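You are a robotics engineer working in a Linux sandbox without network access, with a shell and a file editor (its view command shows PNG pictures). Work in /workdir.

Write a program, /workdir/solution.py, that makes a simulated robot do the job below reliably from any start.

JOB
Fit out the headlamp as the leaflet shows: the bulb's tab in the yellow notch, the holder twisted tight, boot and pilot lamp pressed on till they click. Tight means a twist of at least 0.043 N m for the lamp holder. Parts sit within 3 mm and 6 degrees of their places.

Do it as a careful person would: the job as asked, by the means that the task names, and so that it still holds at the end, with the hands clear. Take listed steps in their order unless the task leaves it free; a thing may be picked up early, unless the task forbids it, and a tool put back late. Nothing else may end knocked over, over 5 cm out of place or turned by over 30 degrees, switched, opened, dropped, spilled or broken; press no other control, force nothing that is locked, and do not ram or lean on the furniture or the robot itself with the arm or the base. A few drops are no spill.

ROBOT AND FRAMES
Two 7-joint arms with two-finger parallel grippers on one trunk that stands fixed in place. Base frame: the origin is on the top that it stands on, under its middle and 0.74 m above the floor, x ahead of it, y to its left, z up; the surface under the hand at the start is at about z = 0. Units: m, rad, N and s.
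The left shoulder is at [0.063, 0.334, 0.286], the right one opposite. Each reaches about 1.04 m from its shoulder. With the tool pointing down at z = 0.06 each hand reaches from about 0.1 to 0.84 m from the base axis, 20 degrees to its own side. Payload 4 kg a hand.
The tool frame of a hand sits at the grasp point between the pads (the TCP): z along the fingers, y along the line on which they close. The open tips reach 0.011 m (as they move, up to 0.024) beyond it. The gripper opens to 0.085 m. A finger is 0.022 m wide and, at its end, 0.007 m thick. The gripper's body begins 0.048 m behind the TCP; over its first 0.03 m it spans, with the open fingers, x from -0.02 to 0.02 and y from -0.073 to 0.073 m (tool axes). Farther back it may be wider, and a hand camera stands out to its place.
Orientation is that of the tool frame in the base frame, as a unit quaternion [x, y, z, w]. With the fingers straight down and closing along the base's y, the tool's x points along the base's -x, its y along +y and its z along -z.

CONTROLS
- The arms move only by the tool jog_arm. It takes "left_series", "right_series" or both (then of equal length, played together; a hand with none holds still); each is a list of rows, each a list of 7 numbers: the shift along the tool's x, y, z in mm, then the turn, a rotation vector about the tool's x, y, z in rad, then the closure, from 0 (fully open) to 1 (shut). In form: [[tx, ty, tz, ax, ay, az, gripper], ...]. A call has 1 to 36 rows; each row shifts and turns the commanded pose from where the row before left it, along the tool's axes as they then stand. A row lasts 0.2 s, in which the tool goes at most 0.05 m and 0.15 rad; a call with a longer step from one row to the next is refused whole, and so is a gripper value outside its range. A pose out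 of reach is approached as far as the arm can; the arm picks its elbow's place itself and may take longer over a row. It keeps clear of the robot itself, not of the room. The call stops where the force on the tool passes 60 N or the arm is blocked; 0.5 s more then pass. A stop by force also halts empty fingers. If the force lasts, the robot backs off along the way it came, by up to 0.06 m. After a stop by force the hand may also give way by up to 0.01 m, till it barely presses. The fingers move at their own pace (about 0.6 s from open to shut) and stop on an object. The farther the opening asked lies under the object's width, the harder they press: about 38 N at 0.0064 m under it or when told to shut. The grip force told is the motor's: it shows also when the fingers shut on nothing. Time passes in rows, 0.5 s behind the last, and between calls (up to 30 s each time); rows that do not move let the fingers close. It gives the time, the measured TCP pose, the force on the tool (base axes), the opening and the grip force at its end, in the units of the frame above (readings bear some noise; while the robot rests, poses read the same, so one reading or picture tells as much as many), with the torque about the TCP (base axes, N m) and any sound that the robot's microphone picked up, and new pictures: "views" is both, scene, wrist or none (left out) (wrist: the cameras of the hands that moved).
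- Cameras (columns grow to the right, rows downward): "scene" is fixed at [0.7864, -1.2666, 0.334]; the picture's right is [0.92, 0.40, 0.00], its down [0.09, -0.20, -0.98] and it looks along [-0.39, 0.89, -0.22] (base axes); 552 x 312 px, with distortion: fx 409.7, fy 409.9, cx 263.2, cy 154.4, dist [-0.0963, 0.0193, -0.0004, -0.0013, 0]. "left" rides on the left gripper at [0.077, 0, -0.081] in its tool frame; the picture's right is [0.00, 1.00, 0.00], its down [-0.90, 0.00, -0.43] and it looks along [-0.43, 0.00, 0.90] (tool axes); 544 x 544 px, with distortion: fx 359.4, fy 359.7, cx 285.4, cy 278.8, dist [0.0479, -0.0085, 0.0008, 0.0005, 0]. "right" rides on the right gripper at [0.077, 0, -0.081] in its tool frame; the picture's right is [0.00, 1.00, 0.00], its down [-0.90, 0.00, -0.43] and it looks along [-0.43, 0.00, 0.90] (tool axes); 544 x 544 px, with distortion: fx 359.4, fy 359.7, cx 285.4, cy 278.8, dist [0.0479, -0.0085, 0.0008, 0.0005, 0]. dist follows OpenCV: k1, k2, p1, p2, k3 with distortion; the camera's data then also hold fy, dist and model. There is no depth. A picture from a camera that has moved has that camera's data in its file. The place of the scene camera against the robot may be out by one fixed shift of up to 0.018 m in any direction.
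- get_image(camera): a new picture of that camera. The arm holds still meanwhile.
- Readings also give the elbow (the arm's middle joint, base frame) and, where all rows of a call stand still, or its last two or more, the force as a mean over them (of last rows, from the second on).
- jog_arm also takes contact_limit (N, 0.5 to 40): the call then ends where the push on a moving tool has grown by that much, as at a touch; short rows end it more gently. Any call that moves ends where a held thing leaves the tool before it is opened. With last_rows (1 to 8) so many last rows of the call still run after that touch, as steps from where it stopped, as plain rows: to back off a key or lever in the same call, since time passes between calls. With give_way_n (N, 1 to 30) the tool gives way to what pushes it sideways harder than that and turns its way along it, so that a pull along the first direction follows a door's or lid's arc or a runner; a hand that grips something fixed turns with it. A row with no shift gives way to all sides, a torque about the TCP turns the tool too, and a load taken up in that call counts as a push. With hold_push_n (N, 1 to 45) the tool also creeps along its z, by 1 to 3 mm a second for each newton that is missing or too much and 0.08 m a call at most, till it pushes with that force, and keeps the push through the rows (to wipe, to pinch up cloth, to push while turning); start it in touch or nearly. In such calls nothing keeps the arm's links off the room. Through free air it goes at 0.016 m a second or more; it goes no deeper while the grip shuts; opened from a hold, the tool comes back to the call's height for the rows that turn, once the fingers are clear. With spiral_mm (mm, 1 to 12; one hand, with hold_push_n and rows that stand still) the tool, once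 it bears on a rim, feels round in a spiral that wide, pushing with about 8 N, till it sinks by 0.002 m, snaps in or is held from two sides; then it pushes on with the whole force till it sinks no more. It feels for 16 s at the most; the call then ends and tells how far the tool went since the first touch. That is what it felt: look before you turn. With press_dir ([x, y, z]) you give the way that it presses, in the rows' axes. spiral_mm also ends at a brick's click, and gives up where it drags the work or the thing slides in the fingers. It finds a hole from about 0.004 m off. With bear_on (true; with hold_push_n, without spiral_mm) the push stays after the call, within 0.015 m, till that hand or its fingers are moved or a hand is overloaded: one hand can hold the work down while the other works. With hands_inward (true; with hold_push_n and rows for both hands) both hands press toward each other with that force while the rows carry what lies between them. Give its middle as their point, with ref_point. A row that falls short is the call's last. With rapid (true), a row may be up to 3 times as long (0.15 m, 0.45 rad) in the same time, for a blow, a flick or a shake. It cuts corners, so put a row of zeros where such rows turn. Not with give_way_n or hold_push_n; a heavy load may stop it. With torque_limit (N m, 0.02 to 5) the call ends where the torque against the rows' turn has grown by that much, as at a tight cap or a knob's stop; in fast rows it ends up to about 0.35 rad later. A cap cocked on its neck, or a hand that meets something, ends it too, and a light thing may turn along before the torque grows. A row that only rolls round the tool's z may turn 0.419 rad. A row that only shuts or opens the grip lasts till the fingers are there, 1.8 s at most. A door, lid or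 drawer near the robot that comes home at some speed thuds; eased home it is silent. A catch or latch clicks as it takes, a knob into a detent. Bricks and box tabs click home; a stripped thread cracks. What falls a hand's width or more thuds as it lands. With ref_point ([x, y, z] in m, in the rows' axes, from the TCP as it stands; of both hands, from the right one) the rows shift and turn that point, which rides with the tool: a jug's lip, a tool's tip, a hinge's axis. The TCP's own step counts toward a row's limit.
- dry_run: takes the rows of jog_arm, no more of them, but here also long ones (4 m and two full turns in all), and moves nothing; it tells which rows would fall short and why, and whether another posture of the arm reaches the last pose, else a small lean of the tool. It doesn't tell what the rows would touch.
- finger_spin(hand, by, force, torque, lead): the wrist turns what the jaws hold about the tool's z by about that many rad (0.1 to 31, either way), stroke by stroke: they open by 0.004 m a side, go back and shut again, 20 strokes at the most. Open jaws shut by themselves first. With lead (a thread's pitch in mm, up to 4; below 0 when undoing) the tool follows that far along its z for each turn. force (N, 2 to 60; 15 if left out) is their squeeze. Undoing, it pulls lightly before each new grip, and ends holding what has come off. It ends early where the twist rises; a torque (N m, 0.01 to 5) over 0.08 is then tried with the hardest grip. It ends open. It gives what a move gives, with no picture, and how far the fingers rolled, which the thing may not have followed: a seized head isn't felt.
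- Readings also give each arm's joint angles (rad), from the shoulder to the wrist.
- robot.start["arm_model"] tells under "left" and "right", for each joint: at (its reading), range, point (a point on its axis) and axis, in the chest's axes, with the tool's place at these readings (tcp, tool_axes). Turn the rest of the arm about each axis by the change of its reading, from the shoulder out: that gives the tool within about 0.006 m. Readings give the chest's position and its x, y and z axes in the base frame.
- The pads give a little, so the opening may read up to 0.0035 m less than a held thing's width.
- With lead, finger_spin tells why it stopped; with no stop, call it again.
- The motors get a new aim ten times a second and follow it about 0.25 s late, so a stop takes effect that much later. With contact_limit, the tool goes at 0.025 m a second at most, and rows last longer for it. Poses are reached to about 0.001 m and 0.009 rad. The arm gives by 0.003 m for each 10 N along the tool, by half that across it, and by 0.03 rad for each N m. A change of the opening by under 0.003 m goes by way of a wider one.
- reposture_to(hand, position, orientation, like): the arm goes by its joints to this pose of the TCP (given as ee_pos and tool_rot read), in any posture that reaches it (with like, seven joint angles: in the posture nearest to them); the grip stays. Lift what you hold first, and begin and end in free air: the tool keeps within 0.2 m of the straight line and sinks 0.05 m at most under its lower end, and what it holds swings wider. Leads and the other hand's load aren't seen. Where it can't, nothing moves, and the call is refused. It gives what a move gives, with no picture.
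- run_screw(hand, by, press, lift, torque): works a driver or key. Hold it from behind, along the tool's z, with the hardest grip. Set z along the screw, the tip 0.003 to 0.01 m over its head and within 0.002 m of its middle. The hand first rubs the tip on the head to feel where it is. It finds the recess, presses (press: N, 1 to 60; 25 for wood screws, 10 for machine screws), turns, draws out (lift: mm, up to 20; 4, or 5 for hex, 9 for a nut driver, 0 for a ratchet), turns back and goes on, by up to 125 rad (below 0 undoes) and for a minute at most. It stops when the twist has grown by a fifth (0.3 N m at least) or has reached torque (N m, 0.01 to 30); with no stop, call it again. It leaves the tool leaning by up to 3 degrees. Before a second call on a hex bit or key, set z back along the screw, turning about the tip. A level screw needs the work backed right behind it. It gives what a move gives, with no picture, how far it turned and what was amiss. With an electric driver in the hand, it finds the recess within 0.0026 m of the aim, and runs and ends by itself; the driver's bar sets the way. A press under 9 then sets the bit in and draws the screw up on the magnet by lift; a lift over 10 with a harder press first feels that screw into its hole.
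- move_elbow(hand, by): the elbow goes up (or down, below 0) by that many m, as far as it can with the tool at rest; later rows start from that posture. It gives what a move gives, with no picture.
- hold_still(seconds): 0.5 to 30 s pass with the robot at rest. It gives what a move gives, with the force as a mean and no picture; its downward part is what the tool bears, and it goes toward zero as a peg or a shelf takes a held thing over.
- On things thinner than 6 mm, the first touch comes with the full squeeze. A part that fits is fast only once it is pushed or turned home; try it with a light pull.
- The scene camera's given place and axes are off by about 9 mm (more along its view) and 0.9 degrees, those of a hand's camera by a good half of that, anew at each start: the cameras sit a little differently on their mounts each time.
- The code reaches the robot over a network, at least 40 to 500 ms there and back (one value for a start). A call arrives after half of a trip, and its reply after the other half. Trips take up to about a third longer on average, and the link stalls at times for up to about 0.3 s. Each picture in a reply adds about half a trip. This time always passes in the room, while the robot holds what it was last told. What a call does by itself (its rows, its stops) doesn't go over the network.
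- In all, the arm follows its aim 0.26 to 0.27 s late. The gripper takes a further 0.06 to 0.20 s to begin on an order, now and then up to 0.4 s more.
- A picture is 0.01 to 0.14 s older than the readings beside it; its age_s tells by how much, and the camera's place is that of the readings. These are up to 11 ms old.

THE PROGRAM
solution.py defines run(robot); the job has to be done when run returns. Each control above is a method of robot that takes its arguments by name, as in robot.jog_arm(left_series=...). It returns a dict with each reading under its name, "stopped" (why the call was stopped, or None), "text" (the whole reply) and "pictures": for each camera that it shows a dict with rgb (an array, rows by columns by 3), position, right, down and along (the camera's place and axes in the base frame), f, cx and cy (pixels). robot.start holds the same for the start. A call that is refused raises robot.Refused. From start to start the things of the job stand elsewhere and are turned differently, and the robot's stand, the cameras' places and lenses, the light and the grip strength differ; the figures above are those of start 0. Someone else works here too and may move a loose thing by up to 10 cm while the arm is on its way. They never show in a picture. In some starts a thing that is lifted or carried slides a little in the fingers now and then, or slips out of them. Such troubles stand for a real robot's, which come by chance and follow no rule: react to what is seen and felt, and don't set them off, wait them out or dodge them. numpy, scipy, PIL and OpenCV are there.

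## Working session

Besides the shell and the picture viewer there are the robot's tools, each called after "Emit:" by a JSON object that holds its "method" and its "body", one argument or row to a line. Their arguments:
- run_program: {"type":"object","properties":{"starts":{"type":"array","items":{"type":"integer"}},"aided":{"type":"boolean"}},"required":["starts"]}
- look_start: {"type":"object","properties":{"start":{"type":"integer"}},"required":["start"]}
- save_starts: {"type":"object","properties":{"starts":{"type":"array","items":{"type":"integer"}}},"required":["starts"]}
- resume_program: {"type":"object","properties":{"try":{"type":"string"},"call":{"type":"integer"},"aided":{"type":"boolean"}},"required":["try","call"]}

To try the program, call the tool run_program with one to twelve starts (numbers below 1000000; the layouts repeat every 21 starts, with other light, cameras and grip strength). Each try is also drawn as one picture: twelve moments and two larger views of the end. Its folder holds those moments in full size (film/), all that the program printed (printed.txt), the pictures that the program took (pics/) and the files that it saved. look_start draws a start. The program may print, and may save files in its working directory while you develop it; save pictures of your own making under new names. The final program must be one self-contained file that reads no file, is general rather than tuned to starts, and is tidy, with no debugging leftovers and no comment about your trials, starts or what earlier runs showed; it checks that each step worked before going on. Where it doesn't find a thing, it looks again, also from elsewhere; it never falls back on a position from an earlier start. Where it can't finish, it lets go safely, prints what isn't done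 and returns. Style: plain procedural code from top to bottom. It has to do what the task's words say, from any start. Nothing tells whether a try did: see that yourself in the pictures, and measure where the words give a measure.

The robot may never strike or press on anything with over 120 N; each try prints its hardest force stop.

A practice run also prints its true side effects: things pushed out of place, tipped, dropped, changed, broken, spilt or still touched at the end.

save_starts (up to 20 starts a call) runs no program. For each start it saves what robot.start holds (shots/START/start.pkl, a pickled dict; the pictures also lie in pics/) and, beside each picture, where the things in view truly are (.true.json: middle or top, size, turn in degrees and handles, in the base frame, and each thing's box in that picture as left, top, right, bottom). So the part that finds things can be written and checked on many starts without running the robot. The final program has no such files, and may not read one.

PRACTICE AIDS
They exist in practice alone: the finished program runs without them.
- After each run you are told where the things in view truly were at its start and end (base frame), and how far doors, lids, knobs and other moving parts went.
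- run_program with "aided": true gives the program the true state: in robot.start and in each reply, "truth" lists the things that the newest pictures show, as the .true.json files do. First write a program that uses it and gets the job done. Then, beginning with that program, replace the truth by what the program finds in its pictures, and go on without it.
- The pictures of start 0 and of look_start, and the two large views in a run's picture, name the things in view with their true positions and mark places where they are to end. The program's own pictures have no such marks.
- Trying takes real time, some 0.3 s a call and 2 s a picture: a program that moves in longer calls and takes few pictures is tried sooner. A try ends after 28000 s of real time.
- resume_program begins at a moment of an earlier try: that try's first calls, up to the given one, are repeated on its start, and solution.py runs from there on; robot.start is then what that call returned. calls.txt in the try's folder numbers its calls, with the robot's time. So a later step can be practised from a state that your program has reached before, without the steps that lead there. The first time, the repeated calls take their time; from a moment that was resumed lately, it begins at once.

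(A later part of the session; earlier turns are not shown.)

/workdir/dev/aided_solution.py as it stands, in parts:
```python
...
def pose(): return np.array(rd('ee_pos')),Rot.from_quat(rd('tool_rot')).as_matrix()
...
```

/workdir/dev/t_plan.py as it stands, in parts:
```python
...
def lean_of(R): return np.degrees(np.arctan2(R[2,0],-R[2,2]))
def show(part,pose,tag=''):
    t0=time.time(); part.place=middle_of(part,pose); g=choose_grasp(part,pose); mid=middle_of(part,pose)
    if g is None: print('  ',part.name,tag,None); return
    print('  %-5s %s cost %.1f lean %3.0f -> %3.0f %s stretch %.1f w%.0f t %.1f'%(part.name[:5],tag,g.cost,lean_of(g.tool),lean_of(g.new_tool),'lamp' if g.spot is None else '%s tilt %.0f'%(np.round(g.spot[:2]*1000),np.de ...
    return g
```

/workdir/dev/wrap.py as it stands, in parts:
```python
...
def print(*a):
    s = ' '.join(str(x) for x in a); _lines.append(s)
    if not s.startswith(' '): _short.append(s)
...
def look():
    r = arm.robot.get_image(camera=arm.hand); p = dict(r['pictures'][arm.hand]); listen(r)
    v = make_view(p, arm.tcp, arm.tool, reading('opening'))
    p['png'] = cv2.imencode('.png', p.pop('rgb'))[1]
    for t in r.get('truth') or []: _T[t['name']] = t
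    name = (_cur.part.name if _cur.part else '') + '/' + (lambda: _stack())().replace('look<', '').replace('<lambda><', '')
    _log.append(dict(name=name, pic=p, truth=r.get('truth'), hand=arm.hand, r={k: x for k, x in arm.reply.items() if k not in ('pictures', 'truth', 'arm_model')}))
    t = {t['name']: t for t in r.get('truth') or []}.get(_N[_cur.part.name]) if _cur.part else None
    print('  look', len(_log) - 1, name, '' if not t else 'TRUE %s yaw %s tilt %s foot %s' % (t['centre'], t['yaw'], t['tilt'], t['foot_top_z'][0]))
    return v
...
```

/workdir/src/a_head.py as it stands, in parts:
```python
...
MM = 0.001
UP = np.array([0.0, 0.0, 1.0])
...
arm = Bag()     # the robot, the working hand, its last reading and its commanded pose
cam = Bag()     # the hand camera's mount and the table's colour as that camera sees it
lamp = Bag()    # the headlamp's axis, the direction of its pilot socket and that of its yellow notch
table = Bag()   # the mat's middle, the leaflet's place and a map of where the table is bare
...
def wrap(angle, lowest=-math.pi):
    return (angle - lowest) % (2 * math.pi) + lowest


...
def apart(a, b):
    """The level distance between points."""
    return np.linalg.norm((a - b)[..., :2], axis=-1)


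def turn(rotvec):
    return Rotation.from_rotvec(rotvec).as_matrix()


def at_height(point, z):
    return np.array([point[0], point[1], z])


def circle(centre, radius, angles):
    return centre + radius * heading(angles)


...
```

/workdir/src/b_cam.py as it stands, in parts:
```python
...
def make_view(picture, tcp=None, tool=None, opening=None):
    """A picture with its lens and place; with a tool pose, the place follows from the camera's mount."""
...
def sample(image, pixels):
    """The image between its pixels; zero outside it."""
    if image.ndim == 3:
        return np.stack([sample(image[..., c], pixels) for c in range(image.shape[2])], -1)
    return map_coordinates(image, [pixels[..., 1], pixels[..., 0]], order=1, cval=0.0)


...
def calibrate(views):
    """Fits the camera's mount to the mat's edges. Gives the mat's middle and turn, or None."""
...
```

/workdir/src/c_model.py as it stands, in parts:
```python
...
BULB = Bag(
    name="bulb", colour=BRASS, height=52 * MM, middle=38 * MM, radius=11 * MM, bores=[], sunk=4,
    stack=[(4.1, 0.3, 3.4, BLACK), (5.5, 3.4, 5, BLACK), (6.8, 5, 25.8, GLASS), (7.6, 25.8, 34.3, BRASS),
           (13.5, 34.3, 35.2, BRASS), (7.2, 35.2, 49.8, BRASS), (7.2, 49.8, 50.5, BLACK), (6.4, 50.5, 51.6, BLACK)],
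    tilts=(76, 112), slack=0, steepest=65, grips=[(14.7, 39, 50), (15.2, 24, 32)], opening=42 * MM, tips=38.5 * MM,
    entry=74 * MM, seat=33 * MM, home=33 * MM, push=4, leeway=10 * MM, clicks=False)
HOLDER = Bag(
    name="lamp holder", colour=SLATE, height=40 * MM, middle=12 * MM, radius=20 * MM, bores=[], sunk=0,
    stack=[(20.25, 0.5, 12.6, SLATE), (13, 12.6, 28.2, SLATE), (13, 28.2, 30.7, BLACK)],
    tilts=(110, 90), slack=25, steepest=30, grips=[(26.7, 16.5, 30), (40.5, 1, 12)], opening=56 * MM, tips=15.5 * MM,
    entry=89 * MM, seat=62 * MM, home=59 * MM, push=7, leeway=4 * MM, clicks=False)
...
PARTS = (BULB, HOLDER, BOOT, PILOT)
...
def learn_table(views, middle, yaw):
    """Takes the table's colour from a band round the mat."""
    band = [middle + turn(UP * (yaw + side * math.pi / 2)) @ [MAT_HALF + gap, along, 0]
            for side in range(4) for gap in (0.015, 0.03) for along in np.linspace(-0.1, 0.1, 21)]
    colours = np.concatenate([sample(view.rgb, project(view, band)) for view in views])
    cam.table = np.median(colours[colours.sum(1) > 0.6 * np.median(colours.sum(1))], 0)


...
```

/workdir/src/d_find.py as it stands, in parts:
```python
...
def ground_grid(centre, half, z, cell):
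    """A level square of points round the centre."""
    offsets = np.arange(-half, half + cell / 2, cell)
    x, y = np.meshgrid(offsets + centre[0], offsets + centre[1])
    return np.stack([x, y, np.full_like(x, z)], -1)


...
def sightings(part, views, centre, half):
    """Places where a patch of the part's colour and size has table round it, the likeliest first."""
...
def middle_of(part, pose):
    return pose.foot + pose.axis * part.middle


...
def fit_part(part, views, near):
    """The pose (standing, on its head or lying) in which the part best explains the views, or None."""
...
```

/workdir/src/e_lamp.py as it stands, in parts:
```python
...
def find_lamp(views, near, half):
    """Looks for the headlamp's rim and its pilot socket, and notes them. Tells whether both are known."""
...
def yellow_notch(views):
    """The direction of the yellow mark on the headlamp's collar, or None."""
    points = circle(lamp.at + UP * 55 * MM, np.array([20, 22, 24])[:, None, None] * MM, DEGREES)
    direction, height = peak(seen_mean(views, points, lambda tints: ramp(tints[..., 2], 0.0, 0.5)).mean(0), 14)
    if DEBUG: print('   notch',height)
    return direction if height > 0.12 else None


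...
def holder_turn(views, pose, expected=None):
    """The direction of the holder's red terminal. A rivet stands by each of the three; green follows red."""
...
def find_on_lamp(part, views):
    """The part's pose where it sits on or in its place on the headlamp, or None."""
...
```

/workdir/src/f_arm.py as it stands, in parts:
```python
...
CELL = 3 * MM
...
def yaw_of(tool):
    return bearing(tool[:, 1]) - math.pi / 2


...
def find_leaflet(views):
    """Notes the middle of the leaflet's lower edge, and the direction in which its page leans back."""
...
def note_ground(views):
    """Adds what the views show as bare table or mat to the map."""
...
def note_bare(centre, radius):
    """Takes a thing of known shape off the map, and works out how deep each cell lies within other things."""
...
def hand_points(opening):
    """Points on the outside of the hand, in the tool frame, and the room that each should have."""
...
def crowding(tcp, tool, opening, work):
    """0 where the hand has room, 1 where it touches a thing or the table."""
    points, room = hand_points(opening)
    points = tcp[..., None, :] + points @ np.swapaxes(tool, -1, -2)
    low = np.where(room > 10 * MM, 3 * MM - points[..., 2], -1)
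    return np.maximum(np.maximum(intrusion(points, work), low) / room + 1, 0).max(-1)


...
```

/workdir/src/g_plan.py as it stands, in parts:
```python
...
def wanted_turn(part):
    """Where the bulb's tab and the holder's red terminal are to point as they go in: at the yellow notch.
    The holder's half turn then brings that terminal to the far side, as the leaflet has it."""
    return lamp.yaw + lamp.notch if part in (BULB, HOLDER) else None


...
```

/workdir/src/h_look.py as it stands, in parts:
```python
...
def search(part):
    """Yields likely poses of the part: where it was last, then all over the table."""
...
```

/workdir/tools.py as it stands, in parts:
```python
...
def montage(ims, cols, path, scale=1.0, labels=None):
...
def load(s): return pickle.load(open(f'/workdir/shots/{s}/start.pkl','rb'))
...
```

```bash
cd /workdir; cat > dev/fin.py <<'E'
exec(open('/workdir/dev/t_plan.py').read())
def final_views(s,run,hand='right',opening=0.042):
    st=load(s); p=np.array(st[hand+'_ee_pos']); R=Rotation.from_quat(st[hand+'_tool_rot']).as_matrix(); v=make_view(st['pictures'][hand])
    at=R.T@(v.eye-p); u,_,w=np.linalg.svd(R.T@v.axes); ax=u@w
    cam.at=np.array([0.077,0,-0.081]); cam.axes=turn([0,-math.atan2(0.43,0.9),0])@turn(UP*math.pi/2)
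    raw=[]
    for k,f in enumerate(sorted(glob.glob(f'/workdir/runs/{run}_start{s}/pics/*_{hand}.png'))[1:]):
        pic=json.load(open(f[:-3]+'json')); pic['rgb']=np.array(Image.open(f).convert('RGB')); v=make_view(pic)
        u,_,w=np.linalg.svd(v.axes@ax.T); tool=u@w; raw.append((pic,v.eye-tool@at,tool,0.085 if k<6 else opening))
    V=[make_view(*r) for r in raw[:6]]; m=calibrate(V); V+=[make_view(*r) for r in raw[6:]]; learn_table(V[:6],*m)
    lamp.at=table.mat=m[0]; lamp.yaw_known=False; find_lamp(V[:6],m[0],0.15); lamp.notch=wrap(yellow_notch(V[:6])-lamp.yaw)
    arm.shoulder=at_height(st['arm_model'][hand]['point'][0],0.286); arm.idle=np.array(st[('left' if hand=='right' else 'right')+'_ee_pos'])
    find_leaflet(V[:6]); table.grid=ground_grid(m[0],0.5,0,CELL); table.bare=np.zeros(table.grid.shape[:2],bool); note_ground(V[:6])
    for p in PARTS: p.place=next(iter(sightings(p,V[:6],m[0],0.45)),None); p.blocked=[]
    return V
def draw_map(centre,marks=(),half=0.09,size=600):
    g=ground_grid(centre,half,0,2*half/size); d=sample(table.depth,(g-table.grid[0,0])[...,:2]/CELL)
    im=np.dstack([128+np.clip(d*6000,-128,127)]*3).astype(np.uint8); im[np.abs(d)<0.0006]=(0,0,255)
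    for pts,c in marks:
        for q in np.atleast_2d(pts): cv2.circle(im,tuple(np.round((q-g[0,0])[:2]/(2*half/size)).astype(int).tolist()),3,c,-1)
    return im[::-1]
E
cat > dev/t_210.py <<'E'
exec(open('/workdir/dev/fin.py').read())
V=final_views(210,'017')
for k in (16,17,25,26,32,33,39,45,56,62,68,74,75): print(k,np.round(V[k].tcp*1000,1),'yaw %.0f lean %.0f'%(np.degrees(yaw_of(V[k].tool)),lean_of(V[k].tool)))
ims=[]; done=6
for a,b,c,pk in ((11,13,16,17),(20,22,25,26),(27,29,32,33),(34,36,39,39)):
    note_ground([V[k] for k in range(done,c) if k not in (8,16,17,25,26,32,33)]); done=c
    spot=sightings(BULB,V[a:b],np.array([0.37,-0.39,0]),0.16)[0]; pose=fit_part(BULB,V[a:b],spot); pose.turn=None
    for share in (0.2,0.5,0.8): note_bare(pose.foot+pose.axis*BULB.height*share,BULB.radius+4*MM)
    print(pose.foot*1000,pose.axis); g=show(BULB,pose); mid=middle_of(BULB,pose); tcp=mid-g.tool@middle_of(BULB,g.held)
    print('   tcp',tcp*1000,'crowding',crowding(tcp,g.tool,BULB.opening,mid), [ (o,round(float(crowding(tcp,g.tool,o*MM,mid)),2)) for o in (36,30,24)])
    pts=tcp+hand_points(BULB.opening)[0]@g.tool.T
    R=turn(UP*np.radians(-45)); blk=[np.array([0.311,-0.382,0])+R@[x*0.05,y*0.022,0] for x in np.linspace(-1,1,11) for y in (-1,1)]
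    ims.append(draw_map(mid,[(pts[pts[:,2]<0.045],(255,0,0)),(pose.foot+np.linspace(0,0.052,14)[:,None]*pose.axis,(255,255,0)),(blk,(0,255,0))],size=450))
montage(ims,4,'tmp/a.png')
E
python dev/t_210.py; grep -h -A12 '"lamp block"' shots/210/pics/000_scene.true.json | head -20
```

```text
16 [ 373.3 -367.7   88.9] yaw -81 lean -16
17 [ 374.3 -364.9   38.3] yaw -81 lean -16
25 [ 379.9 -425.6   86.2] yaw -262 lean -8
26 [ 382.1 -424.3   40.5] yaw -262 lean -8
32 [ 376.1 -429.6   85.5] yaw -259 lean -16
33 [ 375.9 -429.9   41.9] yaw -259 lean -16
39 [ 367.  -431.4   83.5] yaw -255 lean -16
45 [ 365.6 -433.7   85.2] yaw -256 lean -16
56 [ 367.6 -431.    86.3] yaw -254 lean -16
62 [ 365.5 -412.2   71.3] yaw -75 lean -55
68 [ 368.2 -431.8   84.8] yaw -255 lean -16
74 [ 370.  -433.1   86.6] yaw -255 lean -16
75 [ 367.3 -432.8   40.2] yaw -255 lean -16
[ 365.28 -325.14    5.71] [ 0.16 -0.96  0.24]
  bulb   cost 17.4 lean -16 -> -16 [ 490. -667.] tilt 76 stretch 10.5 w15 t 1.0
   tcp [ 372.21 -366.05   40.5 ] crowding 1.5802077062602629 [(36, 1.21), (30, 0.5), (24, 0.23)]
[ 389.16 -469.77    6.29] [-0.12  0.96  0.25]
  bulb   cost 8.6 lean  -8 ->  -7 [ 490. -667.] tilt 76 stretch 10.5 w15 t 0.9
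   tcp [ 383.55 -425.3    40.93] crowding 0.4355872499675678 [(36, 0.17), (30, 0.0), (24, 0.0)]
[ 385.21 -470.85    6.43] [-0.16  0.96  0.25]
  bulb   cost 9.3 lean -16 -> -16 [ 490. -667.] tilt 76 stretch 10.5 w15 t 0.9
   tcp [ 378.44 -429.98   41.5 ] crowding 0.7234998929276936 [(36, 0.48), (30, 0.24), (24, 0.01)]
[ 380.29 -471.79    6.34] [-0.25  0.94  0.24]
  bulb   cost 17.4 lean -16 -> -16 [ 490. -667.] tilt 76 stretch 10.5 w15 t 0.9
   tcp [ 369.59 -431.61   40.81] crowding 1.6088277382817704 [(36, 1.37), (30, 1.08), (24, 0.68)]
{"time_s": 0.0, "things": [{"name": "headlamp", "centre": [0.479, -0.502, 0.036], "size": [0.136, 0.136, 0.067], "yaw": -48.0, "tilt": 0, "foot_top_z": [0.003, 0.07], "box": [231, 187, 277, 217]}, {"name": "headlamp bulb", "centre": [0.354, -0.269, 0.026], "size": [0.027, 0.03, 0.052], "yaw": 102.0, "tilt": 0, "foot_top_z": [0.0, 0.052], "box": [237, 172, 245, 186]}, {"name": "lamp holder", "centre": [0.626, -0.691, 0.02], "size": [0.041, 0.041, 0.04], "yaw": -9.0, "tilt": 0, "foot_top_z": [0.0, 0.04], "box": [278, 226, 296, 245]}, {"name": "dust boot", "centre": [0.682, -0.61, 0.015], "size": [0.048, 0.048, 0.03], "yaw": -43.0, "tilt": 0, "foot_top_z": [0.0, 0.03], "box": [306, 219, 325, 236]}, {"name": "pilot lamp", "centre": [0.324, -0.538, 0.019], "size": [0.016, 0.016, 0.037], "yaw": -86.0, "tilt": 0, "foot_top_z": [0.0, 0.037], "box": [198, 196, 204, 209]}, {"name": "lamp block", "centre": [0.311, -0.382, 0.02], "size": [0.1, 0.044, 0.04], "yaw": -45.0, "tilt": 0, "foot_top_z": [0.0, 0.04], "box": [206, 178, 230, 199]}, {"name": "leaflet", "centre": [0.604, -0.235, 0.133], "size": [0.42, 0.193, 0.265], "yaw": -47.0, "tilt": 0, "foot_top_z": [0.0, 0.265], "box": [261, 108, 374, 213]}, {"name": "grey work t-shirt", "centre": [0.081, -0.172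, 0.044], "corners": [[0.171, -0.052, 0.001], [-0.013, -0.067, 0.009], [-0.013, -0.252, 0.036], [0.19, -0.238, 0.008]], "top_z": 0.117, "box": [172, 144, 218, 178]}]}
```

View /workdir/tmp/a.png

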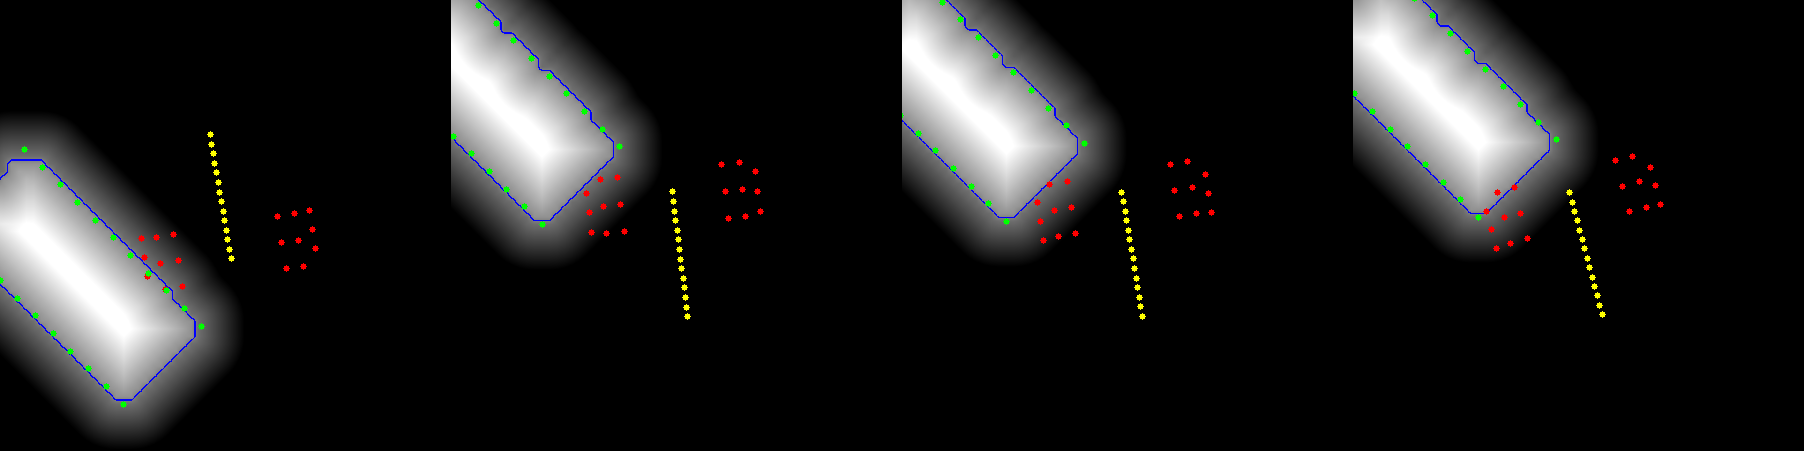

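```bash
cd /workdir; cat > dev/t_212.py <<'E'
exec(open('/workdir/dev/fin.py').read())
V=final_views(212,'017','left',0.056)
ts=[l.split()[1] for l in open('/workdir/runs/017_start212/calls.txt') if 'get_image' in l]
print(np.degrees(lamp.yaw),np.degrees(lamp.notch))
for k,v in enumerate(V[6:],6):
    s=''
    if apart(v.tcp,lamp.at)<0.004 and apart(V[k-1].tcp,lamp.at)<0.004 and abs(v.tcp[2]-0.16)<0.005 and abs(V[k-1].tcp[2]-0.16)<0.005 and abs(wrap(yaw_of(v.tool)-yaw_of(V[k-1].tool)))>1:
        find_lamp(V[k-1:k+1],lamp.at,0.12); p=find_on_lamp(HOLDER,V[k-1:k+1])
        if p: s='holder z %.1f q %.1f turn %.1f lamp %.1f'%(p.foot[2]*1000,p.quality,np.degrees(wrap(holder_turn(V[k-1:k+1],p)-wanted_turn(HOLDER))),np.degrees(lamp.yaw))
    print(k,ts[k],np.round(v.tcp*1000),'yaw %.1f lean %.0f'%(np.degrees(yaw_of(v.tool)),lean_of(v.tool)),s)
montage([cv2.resize(v.rgb.astype(np.uint8),(272,272),interpolation=cv2.INTER_AREA) for v in V[6:]],9,'tmp/a.png',labels=[f'{k} t{ts[k]}' for k in range(6,len(V))])
E
python dev/t_212.py
```

```text
47.6713254845832 -89.67132548458319
6 31.4 [391. 290. 160.] yaw -236.3 lean -0 
7 35.6 [392. 290. 161.] yaw -136.6 lean -0 
8 43.1 [395. 296. 108.] yaw -249.7 lean -0 
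9 46.3 [396. 295. 160.] yaw -235.5 lean -0 
10 50.5 [395. 295. 159.] yaw -135.5 lean 0 
11 53.9 [466. 315. 159.] yaw -131.7 lean -0 
12 59.0 [467. 317. 160.] yaw -231.8 lean -0 
13 64.5 [466. 316. 160.] yaw -181.7 lean -0 
14 69.5 [466. 317. 161.] yaw 48.4 lean 0 
15 77.6 [466. 317. 160.] yaw -51.7 lean 0 
16 83.5 [461. 301.  80.] yaw -109.2 lean 16 
17 87.0 [459. 299.  36.] yaw -109.2 lean 16 
18 97.7 [562. 384. 158.] yaw 70.1 lean -26 
19 98.4 [562. 384. 158.] yaw 70.1 lean -26 
20 103.1 [564. 389. 136.] yaw 70.0 lean -54 
21 105.8 [565. 388. 137.] yaw 70.0 lean -54 
22 119.9 [570. 401. 159.] yaw -222.1 lean -1 
23 124.1 [570. 402. 159.] yaw -122.1 lean 0 
24 128.6 [569. 399. 143.] yaw -139.9 lean 0 
25 132.1 [569. 398.  97.] yaw -139.9 lean 0 
26 139.4 [569. 399. 160.] yaw -205.3 lean -0 
27 140.2 [568. 399. 160.] yaw -205.3 lean -0 
28 142.7 [571. 398. 137.] yaw -205.0 lean -6 
29 145.6 [572. 397. 138.] yaw -205.0 lean -6 
30 148.5 [572. 396. 138.] yaw -205.4 lean -6 
31 152.0 [572. 397. 110.] yaw -205.9 lean -6 
32 162.6 [568. 398. 159.] yaw -222.4 lean -0 
33 166.8 [569. 399. 160.] yaw -122.6 lean -0 
34 170.4 [682. 456. 160.] yaw -118.9 lean 2 
35 174.7 [684. 458. 161.] yaw -218.5 lean 2 
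36 183.8 [694. 463.  83.] yaw -100.3 lean 0 
37 187.4 [694. 462.  38.] yaw -100.3 lean 0 
38 196.1 [568. 400. 160.] yaw -249.4 lean -0 
39 196.9 [568. 400. 160.] yaw -249.4 lean -0 
40 199.5 [568. 399. 127.] yaw -245.0 lean -0 
41 202.4 [568. 400. 127.] yaw -245.8 lean -0 
42 213.5 [569. 399. 160.] yaw -222.1 lean -0 
43 217.7 [568. 400. 160.] yaw -122.3 lean -0 holder z 61.7 q 2.2 turn 5.9 lamp 47.7
44 222.9 [569. 400. 144.] yaw -67.3 lean -0 
45 227.3 [569. 398. 100.] yaw -67.2 lean -0 
46 255.1 [568. 398. 160.] yaw -222.2 lean -0 
47 259.3 [569. 399. 160.] yaw -122.3 lean -0 holder z 58.4 q 2.2 turn -173.9 lamp 47.6
48 263.4 [661. 634. 161.] yaw -103.9 lean 6 
49 267.9 [662. 630. 161.] yaw -202.9 lean 6 
50 276.1 [683. 642.  70.] yaw -150.3 lean 8 
51 279.5 [681. 642.  26.] yaw -150.3 lean 8 
52 286.0 [567. 399. 160.] yaw -169.9 lean 7 
53 286.7 [567. 400. 160.] yaw -169.9 lean 7 
54 289.8 [566. 399. 130.] yaw -169.9 lean 7 
55 303.1 [570. 399. 157.] yaw -121.7 lean -0 
56 307.3 [569. 399. 160.] yaw -222.3 lean -0 holder z 59.5 q 1.5 turn -173.8 lamp 47.5
57 311.7 [306. 267. 157.] yaw -244.0 lean -2 
58 315.9 [310. 268. 163.] yaw -144.0 lean -2 
59 323.2 [304. 267.  91.] yaw -190.0 lean -9 
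60 326.6 [305. 268.  45.] yaw -190.0 lean -9 
61 333.2 [604. 439. 160.] yaw -160.0 lean -9 
62 334.0 [604. 439. 160.] yaw -160.0 lean -9 
63 336.7 [607. 435. 113.] yaw -160.0 lean -9 
64 339.5 [604. 437. 112.] yaw -160.0 lean -9 
65 350.5 [570. 398. 159.] yaw -122.2 lean -0 
66 354.6 [568. 398. 160.] yaw -222.2 lean -0 
```

View /workdir/tmp/a.png

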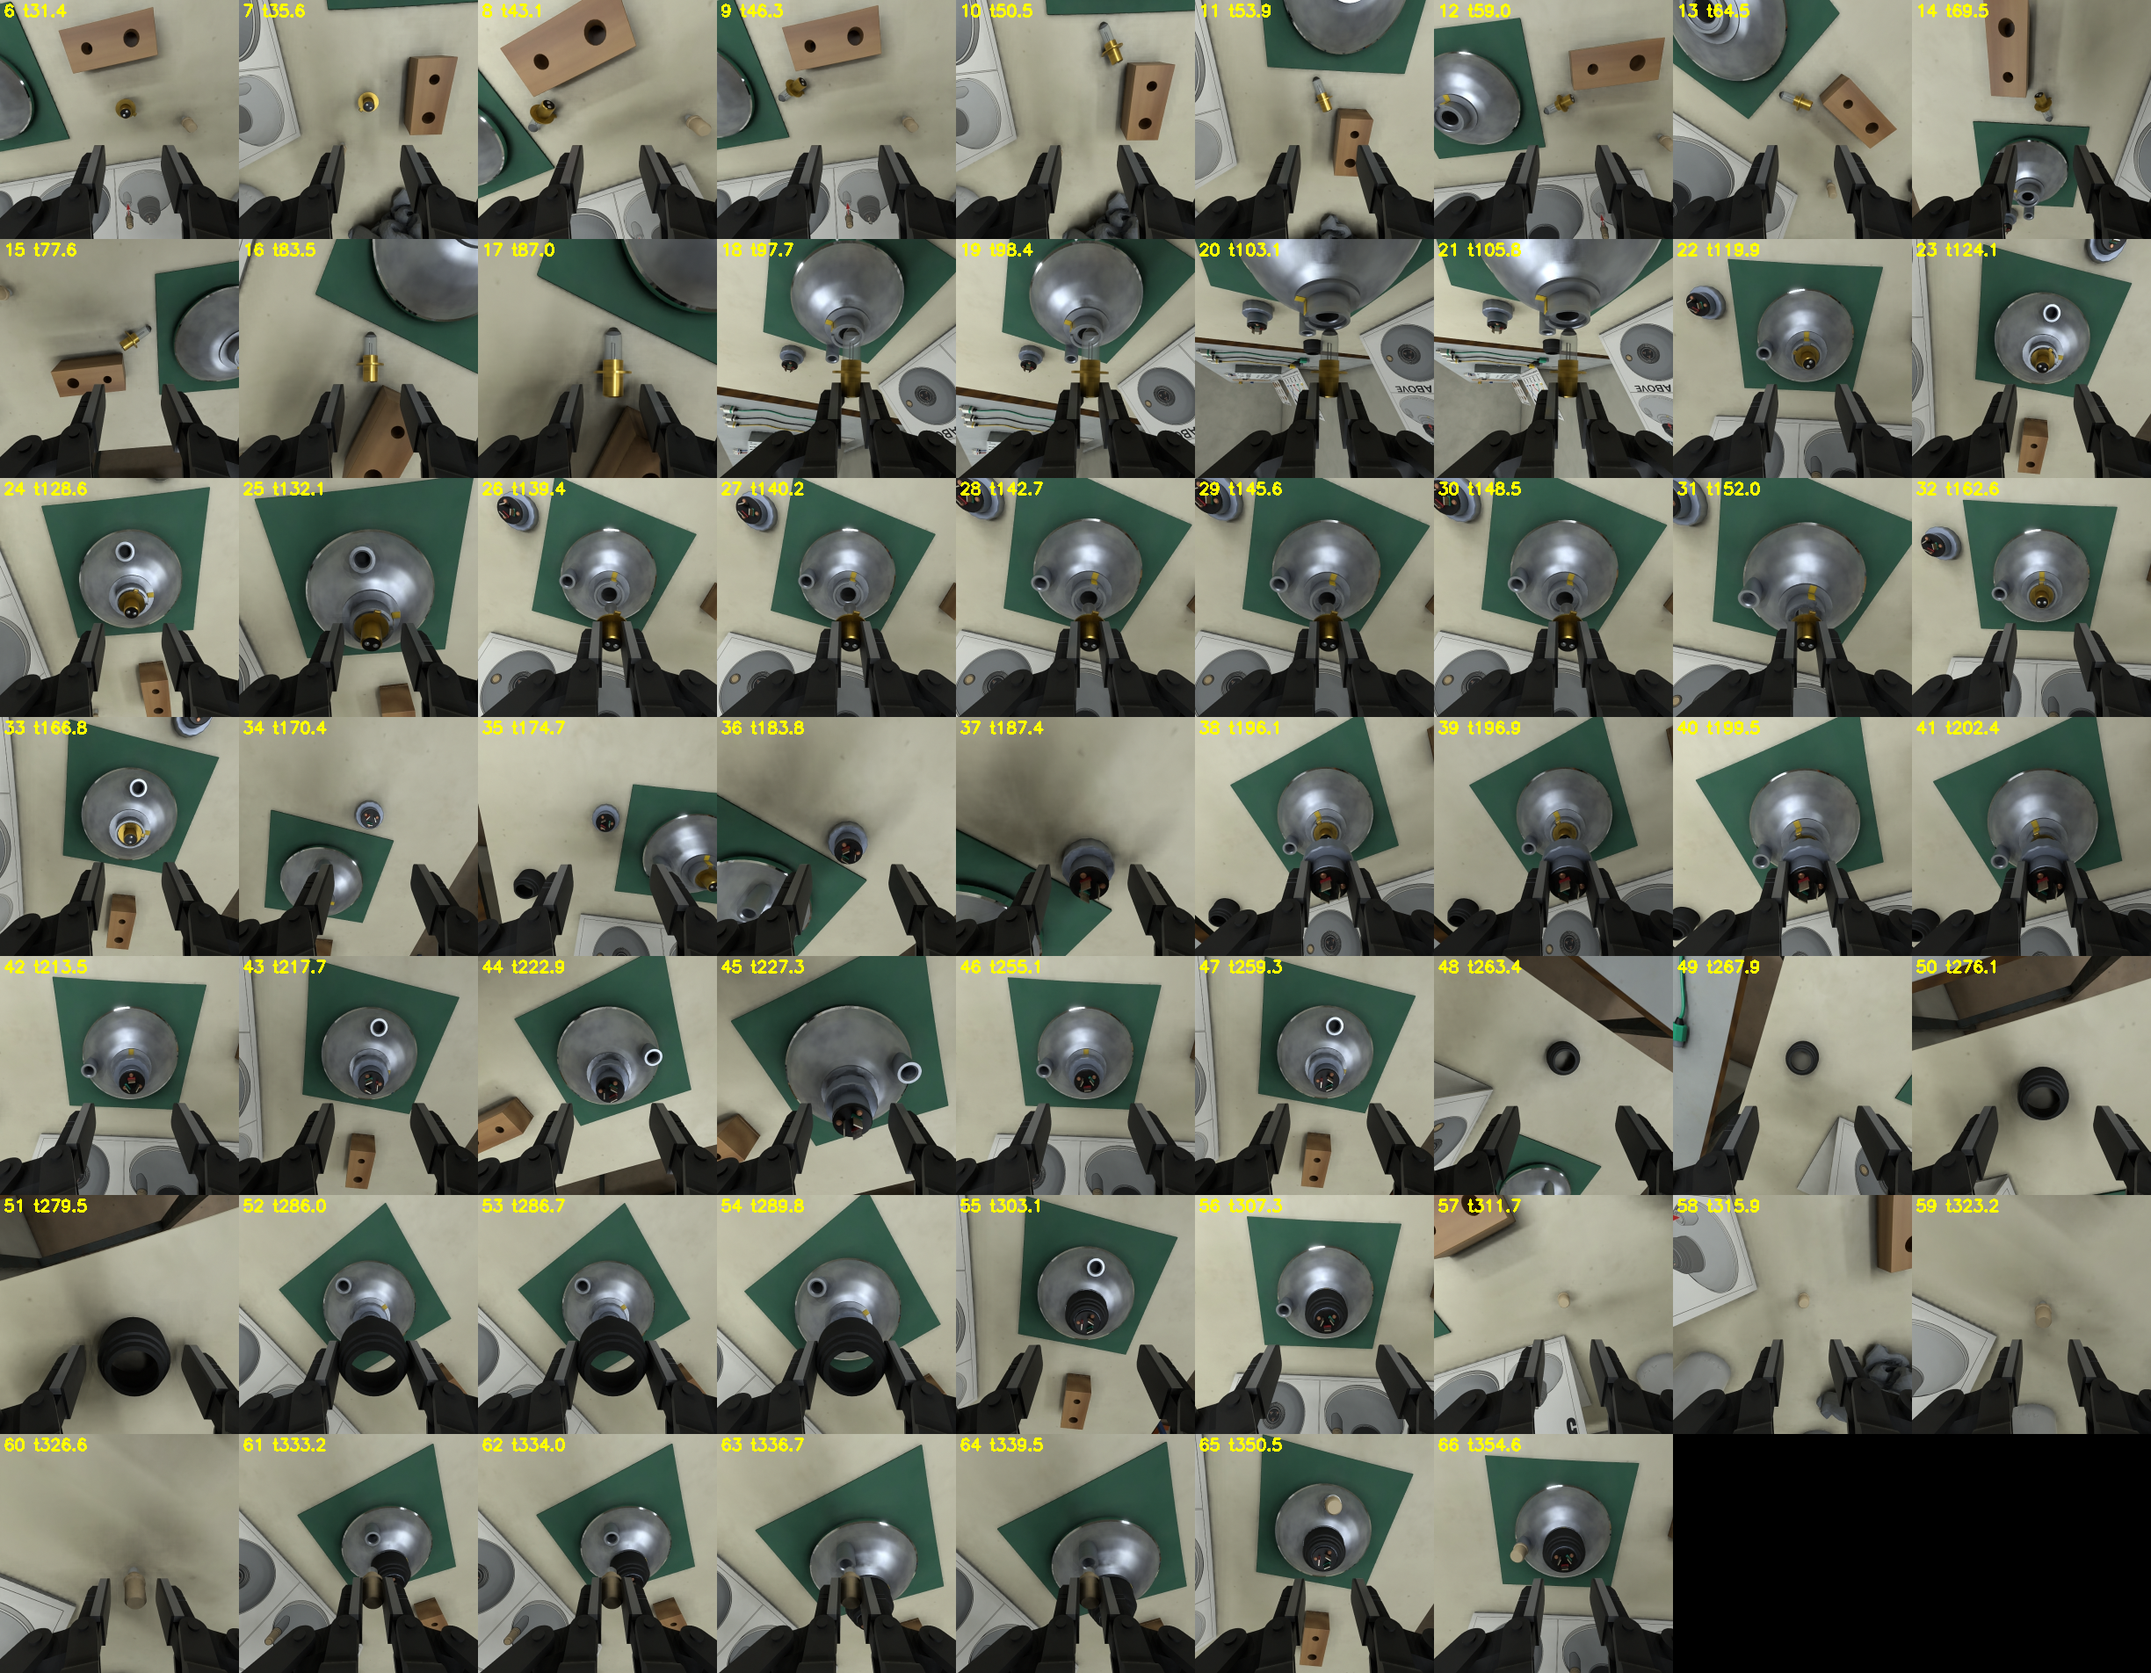

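```bash
cd /workdir; cat > dev/t_hturn.py <<'E'
import glob,re,numpy as np
w=lambda a:(a+180)%360-180
for f in sorted(glob.glob('/workdir/runs/01[2-6]_start*/trace.txt')):
    L=open(f).read().split('\n'); tool=None; true=None; lampyaw=None; out=[]; cur=None
    for l in L:
        m=re.search(r'\] yaw (-?\d+) lean',l)
        if m: tool=float(m.group(1))
        m=re.match(r'  look \d+ (.*?)/(\S+) TRUE .* yaw (\S+) tilt (\d+)',l)
        if m: cur=m.group(1); true=float(m.group(3)); tilt=int(m.group(4))
        if l.startswith('   lamp True'): lampyaw=float(l.split()[-1])
        if cur!='lamp holder': continue
        if 'home? lamp holder' in l and l.split()[-1]!='None':
            out.append('[%s %+.0f]'%('L' if abs(float(l.split('[')[1].split()[0]))<3 else 'T',w(float(l.split()[-1])-(true-lampyaw-180))))
        m=re.match(r'   held .* turn (-?[\d.]+)',l)
        if m and tilt<20: out.append('%+.0f'%w(float(m.group(1))+tool-(true+90)))
    print(f.split('/')[3],' '.join(out))
E
python dev/t_hturn.py
```

```text
012_start0 [T -0] -0 -0 +0 +0 [L -0] [L -1]
012_start16 [T +1] +3 +3 +3 -4 -0 +2 +3 [L -0] [L +1]
012_start3 
013_start16 [T +1] +2 +2 [L +1] [L +0]
013_start23 [T -1] -4 -3 [L -1] [L +0]
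013_start28 [T -1] -1 -0 +0 [L +0] [L -0]
013_start29 [T -1] [T -2] [T -1] +0 +1 +1 [L -0] [L -1]
013_start3 [L -0] [T -0] -0 +0 -0 -1 [L -0] [L +1]
013_start32 [T -1] -0 +1 +0 [L -1] [L +0]
014_start100 
014_start101 
014_start102 
014_start103 
014_start104 
014_start107 
015_start100 [T +0] [T +1] [T -1] +1 +3 +2 [L -1] [L -1]
015_start101 [T +1] [T -0] -1 -1 -1 [L +0] [L -0]
015_start102 [T -0] [T -1] -0 +0 [L -0] [L -0]
015_start103 [T -1] [T -1] -5 -5 -5 [L -1] [L +1]
015_start104 [T -0] +1 +1 +1 +2 +1 +1 +1 +2 +2 +1 +0 +1 +0 +1 +1 -0 +1 +0 +1 +1 +0 +0 [L +0] +1 +1 +0 -0 [L -1] [L +0]
015_start107 [T +1] -2 -2 -2 -2 -2 -2 -1 -2 -2 -2 -2 -2 -2 -2 [T -0] +2 +2 +2 +2 [L -0] [L -2]
016_start101 
016_start103 [T -1] [T -0] -0 +0 -0 [L -1] [L -0]
016_start104 [T -0] +0 +1 +1 +1 +2 +1 +1 [L +0] [L +1]
016_start105 [T -1] [T -2] -0 -0 +0 -1 -1 -2 [L -0] [L -1]
```

```bash
cd /workdir; cat > dev/t_hturn2.py <<'E'
import glob,re,sys,numpy as np
w=lambda a:(a+180)%360-180
for f in sorted(glob.glob('/workdir/runs/01[2-6]_start*/trace.txt')):
    L=open(f).read().split('\n'); tool=None; out=[]; ref=None
    for l in L:
        m=re.search(r'\] yaw (-?\d+) lean',l)
        if m: tool=float(m.group(1))
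        m=re.match(r'  look \d+ (.*?)/(\S+) TRUE .* yaw (\S+) tilt (\d+)',l)
        if m and m.group(1)==sys.argv[1]:
            rel=float(m.group(3))-tool
            if int(m.group(4))>25: ref=None; continue
            if m.group(2).startswith('pick'): ref=rel; out.append('|')
            elif m.group(2).startswith('check_hold') and ref is not None: out.append('%+.0f'%w(rel-ref))
    print(f.split('/')[3],' '.join(out).replace('| |','|'))
E
sed -i "s|print('  look', len(_log) - 1, name,|print('  look', len(_log) - 1, name,|" dev/wrap.py; grep -m3 "look.*lamp holder" runs/016_start105/trace.txt; python dev/t_hturn2.py 'lamp holder' | grep '|'; echo; python dev/t_hturn2.py bulb | grep '|'
```

```text
  look 41 lamp holder/look_round<search_near TRUE [0.626, -0.691, 0.02] yaw -9.0 tilt 0 foot 0.0
  look 42 lamp holder/look_round<search_near TRUE [0.626, -0.691, 0.02] yaw -9.0 tilt 0 foot 0.0
  look 43 lamp holder/pick<fit TRUE [0.626, -0.691, 0.02] yaw -9.0 tilt 0 foot 0.0
012_start0 | +0 +0 +0 +0 |
012_start16 | +0 +1 +1 +1 +1 +1 +1 |
013_start16 | +1 +1 |
013_start23 | -8 -9 |
013_start28 | +12 +12 +11 |
013_start29 | | +3 +3 +2 |
013_start3 | | +0 +0 +0 +0 |
013_start32 | +0 +0 +0 |
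015_start100 | | | +0 +0 +0 |
015_start101 | | +0 +0 +0 |
015_start102 | | +0 +0 |
015_start103 | | -3 -4 -4 |
015_start104 | +0 +0 +0 +0 +0 +1 +1 +1 +1 +2 +1 +1 +1 +1 +1 +2 +2 +1 +2 +1 +2 +2 | +0 -1 -1 +0 |
015_start107 | -4 -5 -4 -4 -4 -4 -4 -4 -4 -4 -4 -4 -6 -6 | -1 -2 -2 -2 |
016_start103 | | +0 +0 +0 |
016_start104 | +1 +0 +0 +1 +0 +1 +1 |
016_start105 | | +1 +1 +0 +1 +1 +1 |

012_start0 | +0 +0 +0
012_start16 | -1 -2 -2 -2
013_start16 | -1 +0 +0 +0 +0 | -1 -1 -1 -2 -2 -1
013_start23 | +8 +9 +8 +8
013_start28 | +0 +1 +1 +1
013_start29 | | +0 +0 +0 +0
013_start3 | -1 +0 +0 +0 -1 +0
013_start32 | +0 +1 +0
015_start100 | | +0 -1 -1 -1
015_start101 | | +1 +1 +1 +0 +0 +0
015_start102 | | -1 +0 +0
015_start103 | | -12 -12 -12 -12
015_start104 | | +1 +1 +1 +1
015_start107 | | +0 +1 +0 +1 +1
016_start103 | | -18 -18 -17 -17 | +0 -1 -1 -1 -1 -1 | +0 +0 +0 +0
016_start104 | | -1 -1 -1 -1
016_start105 | | +0 +0 +0 +0
```

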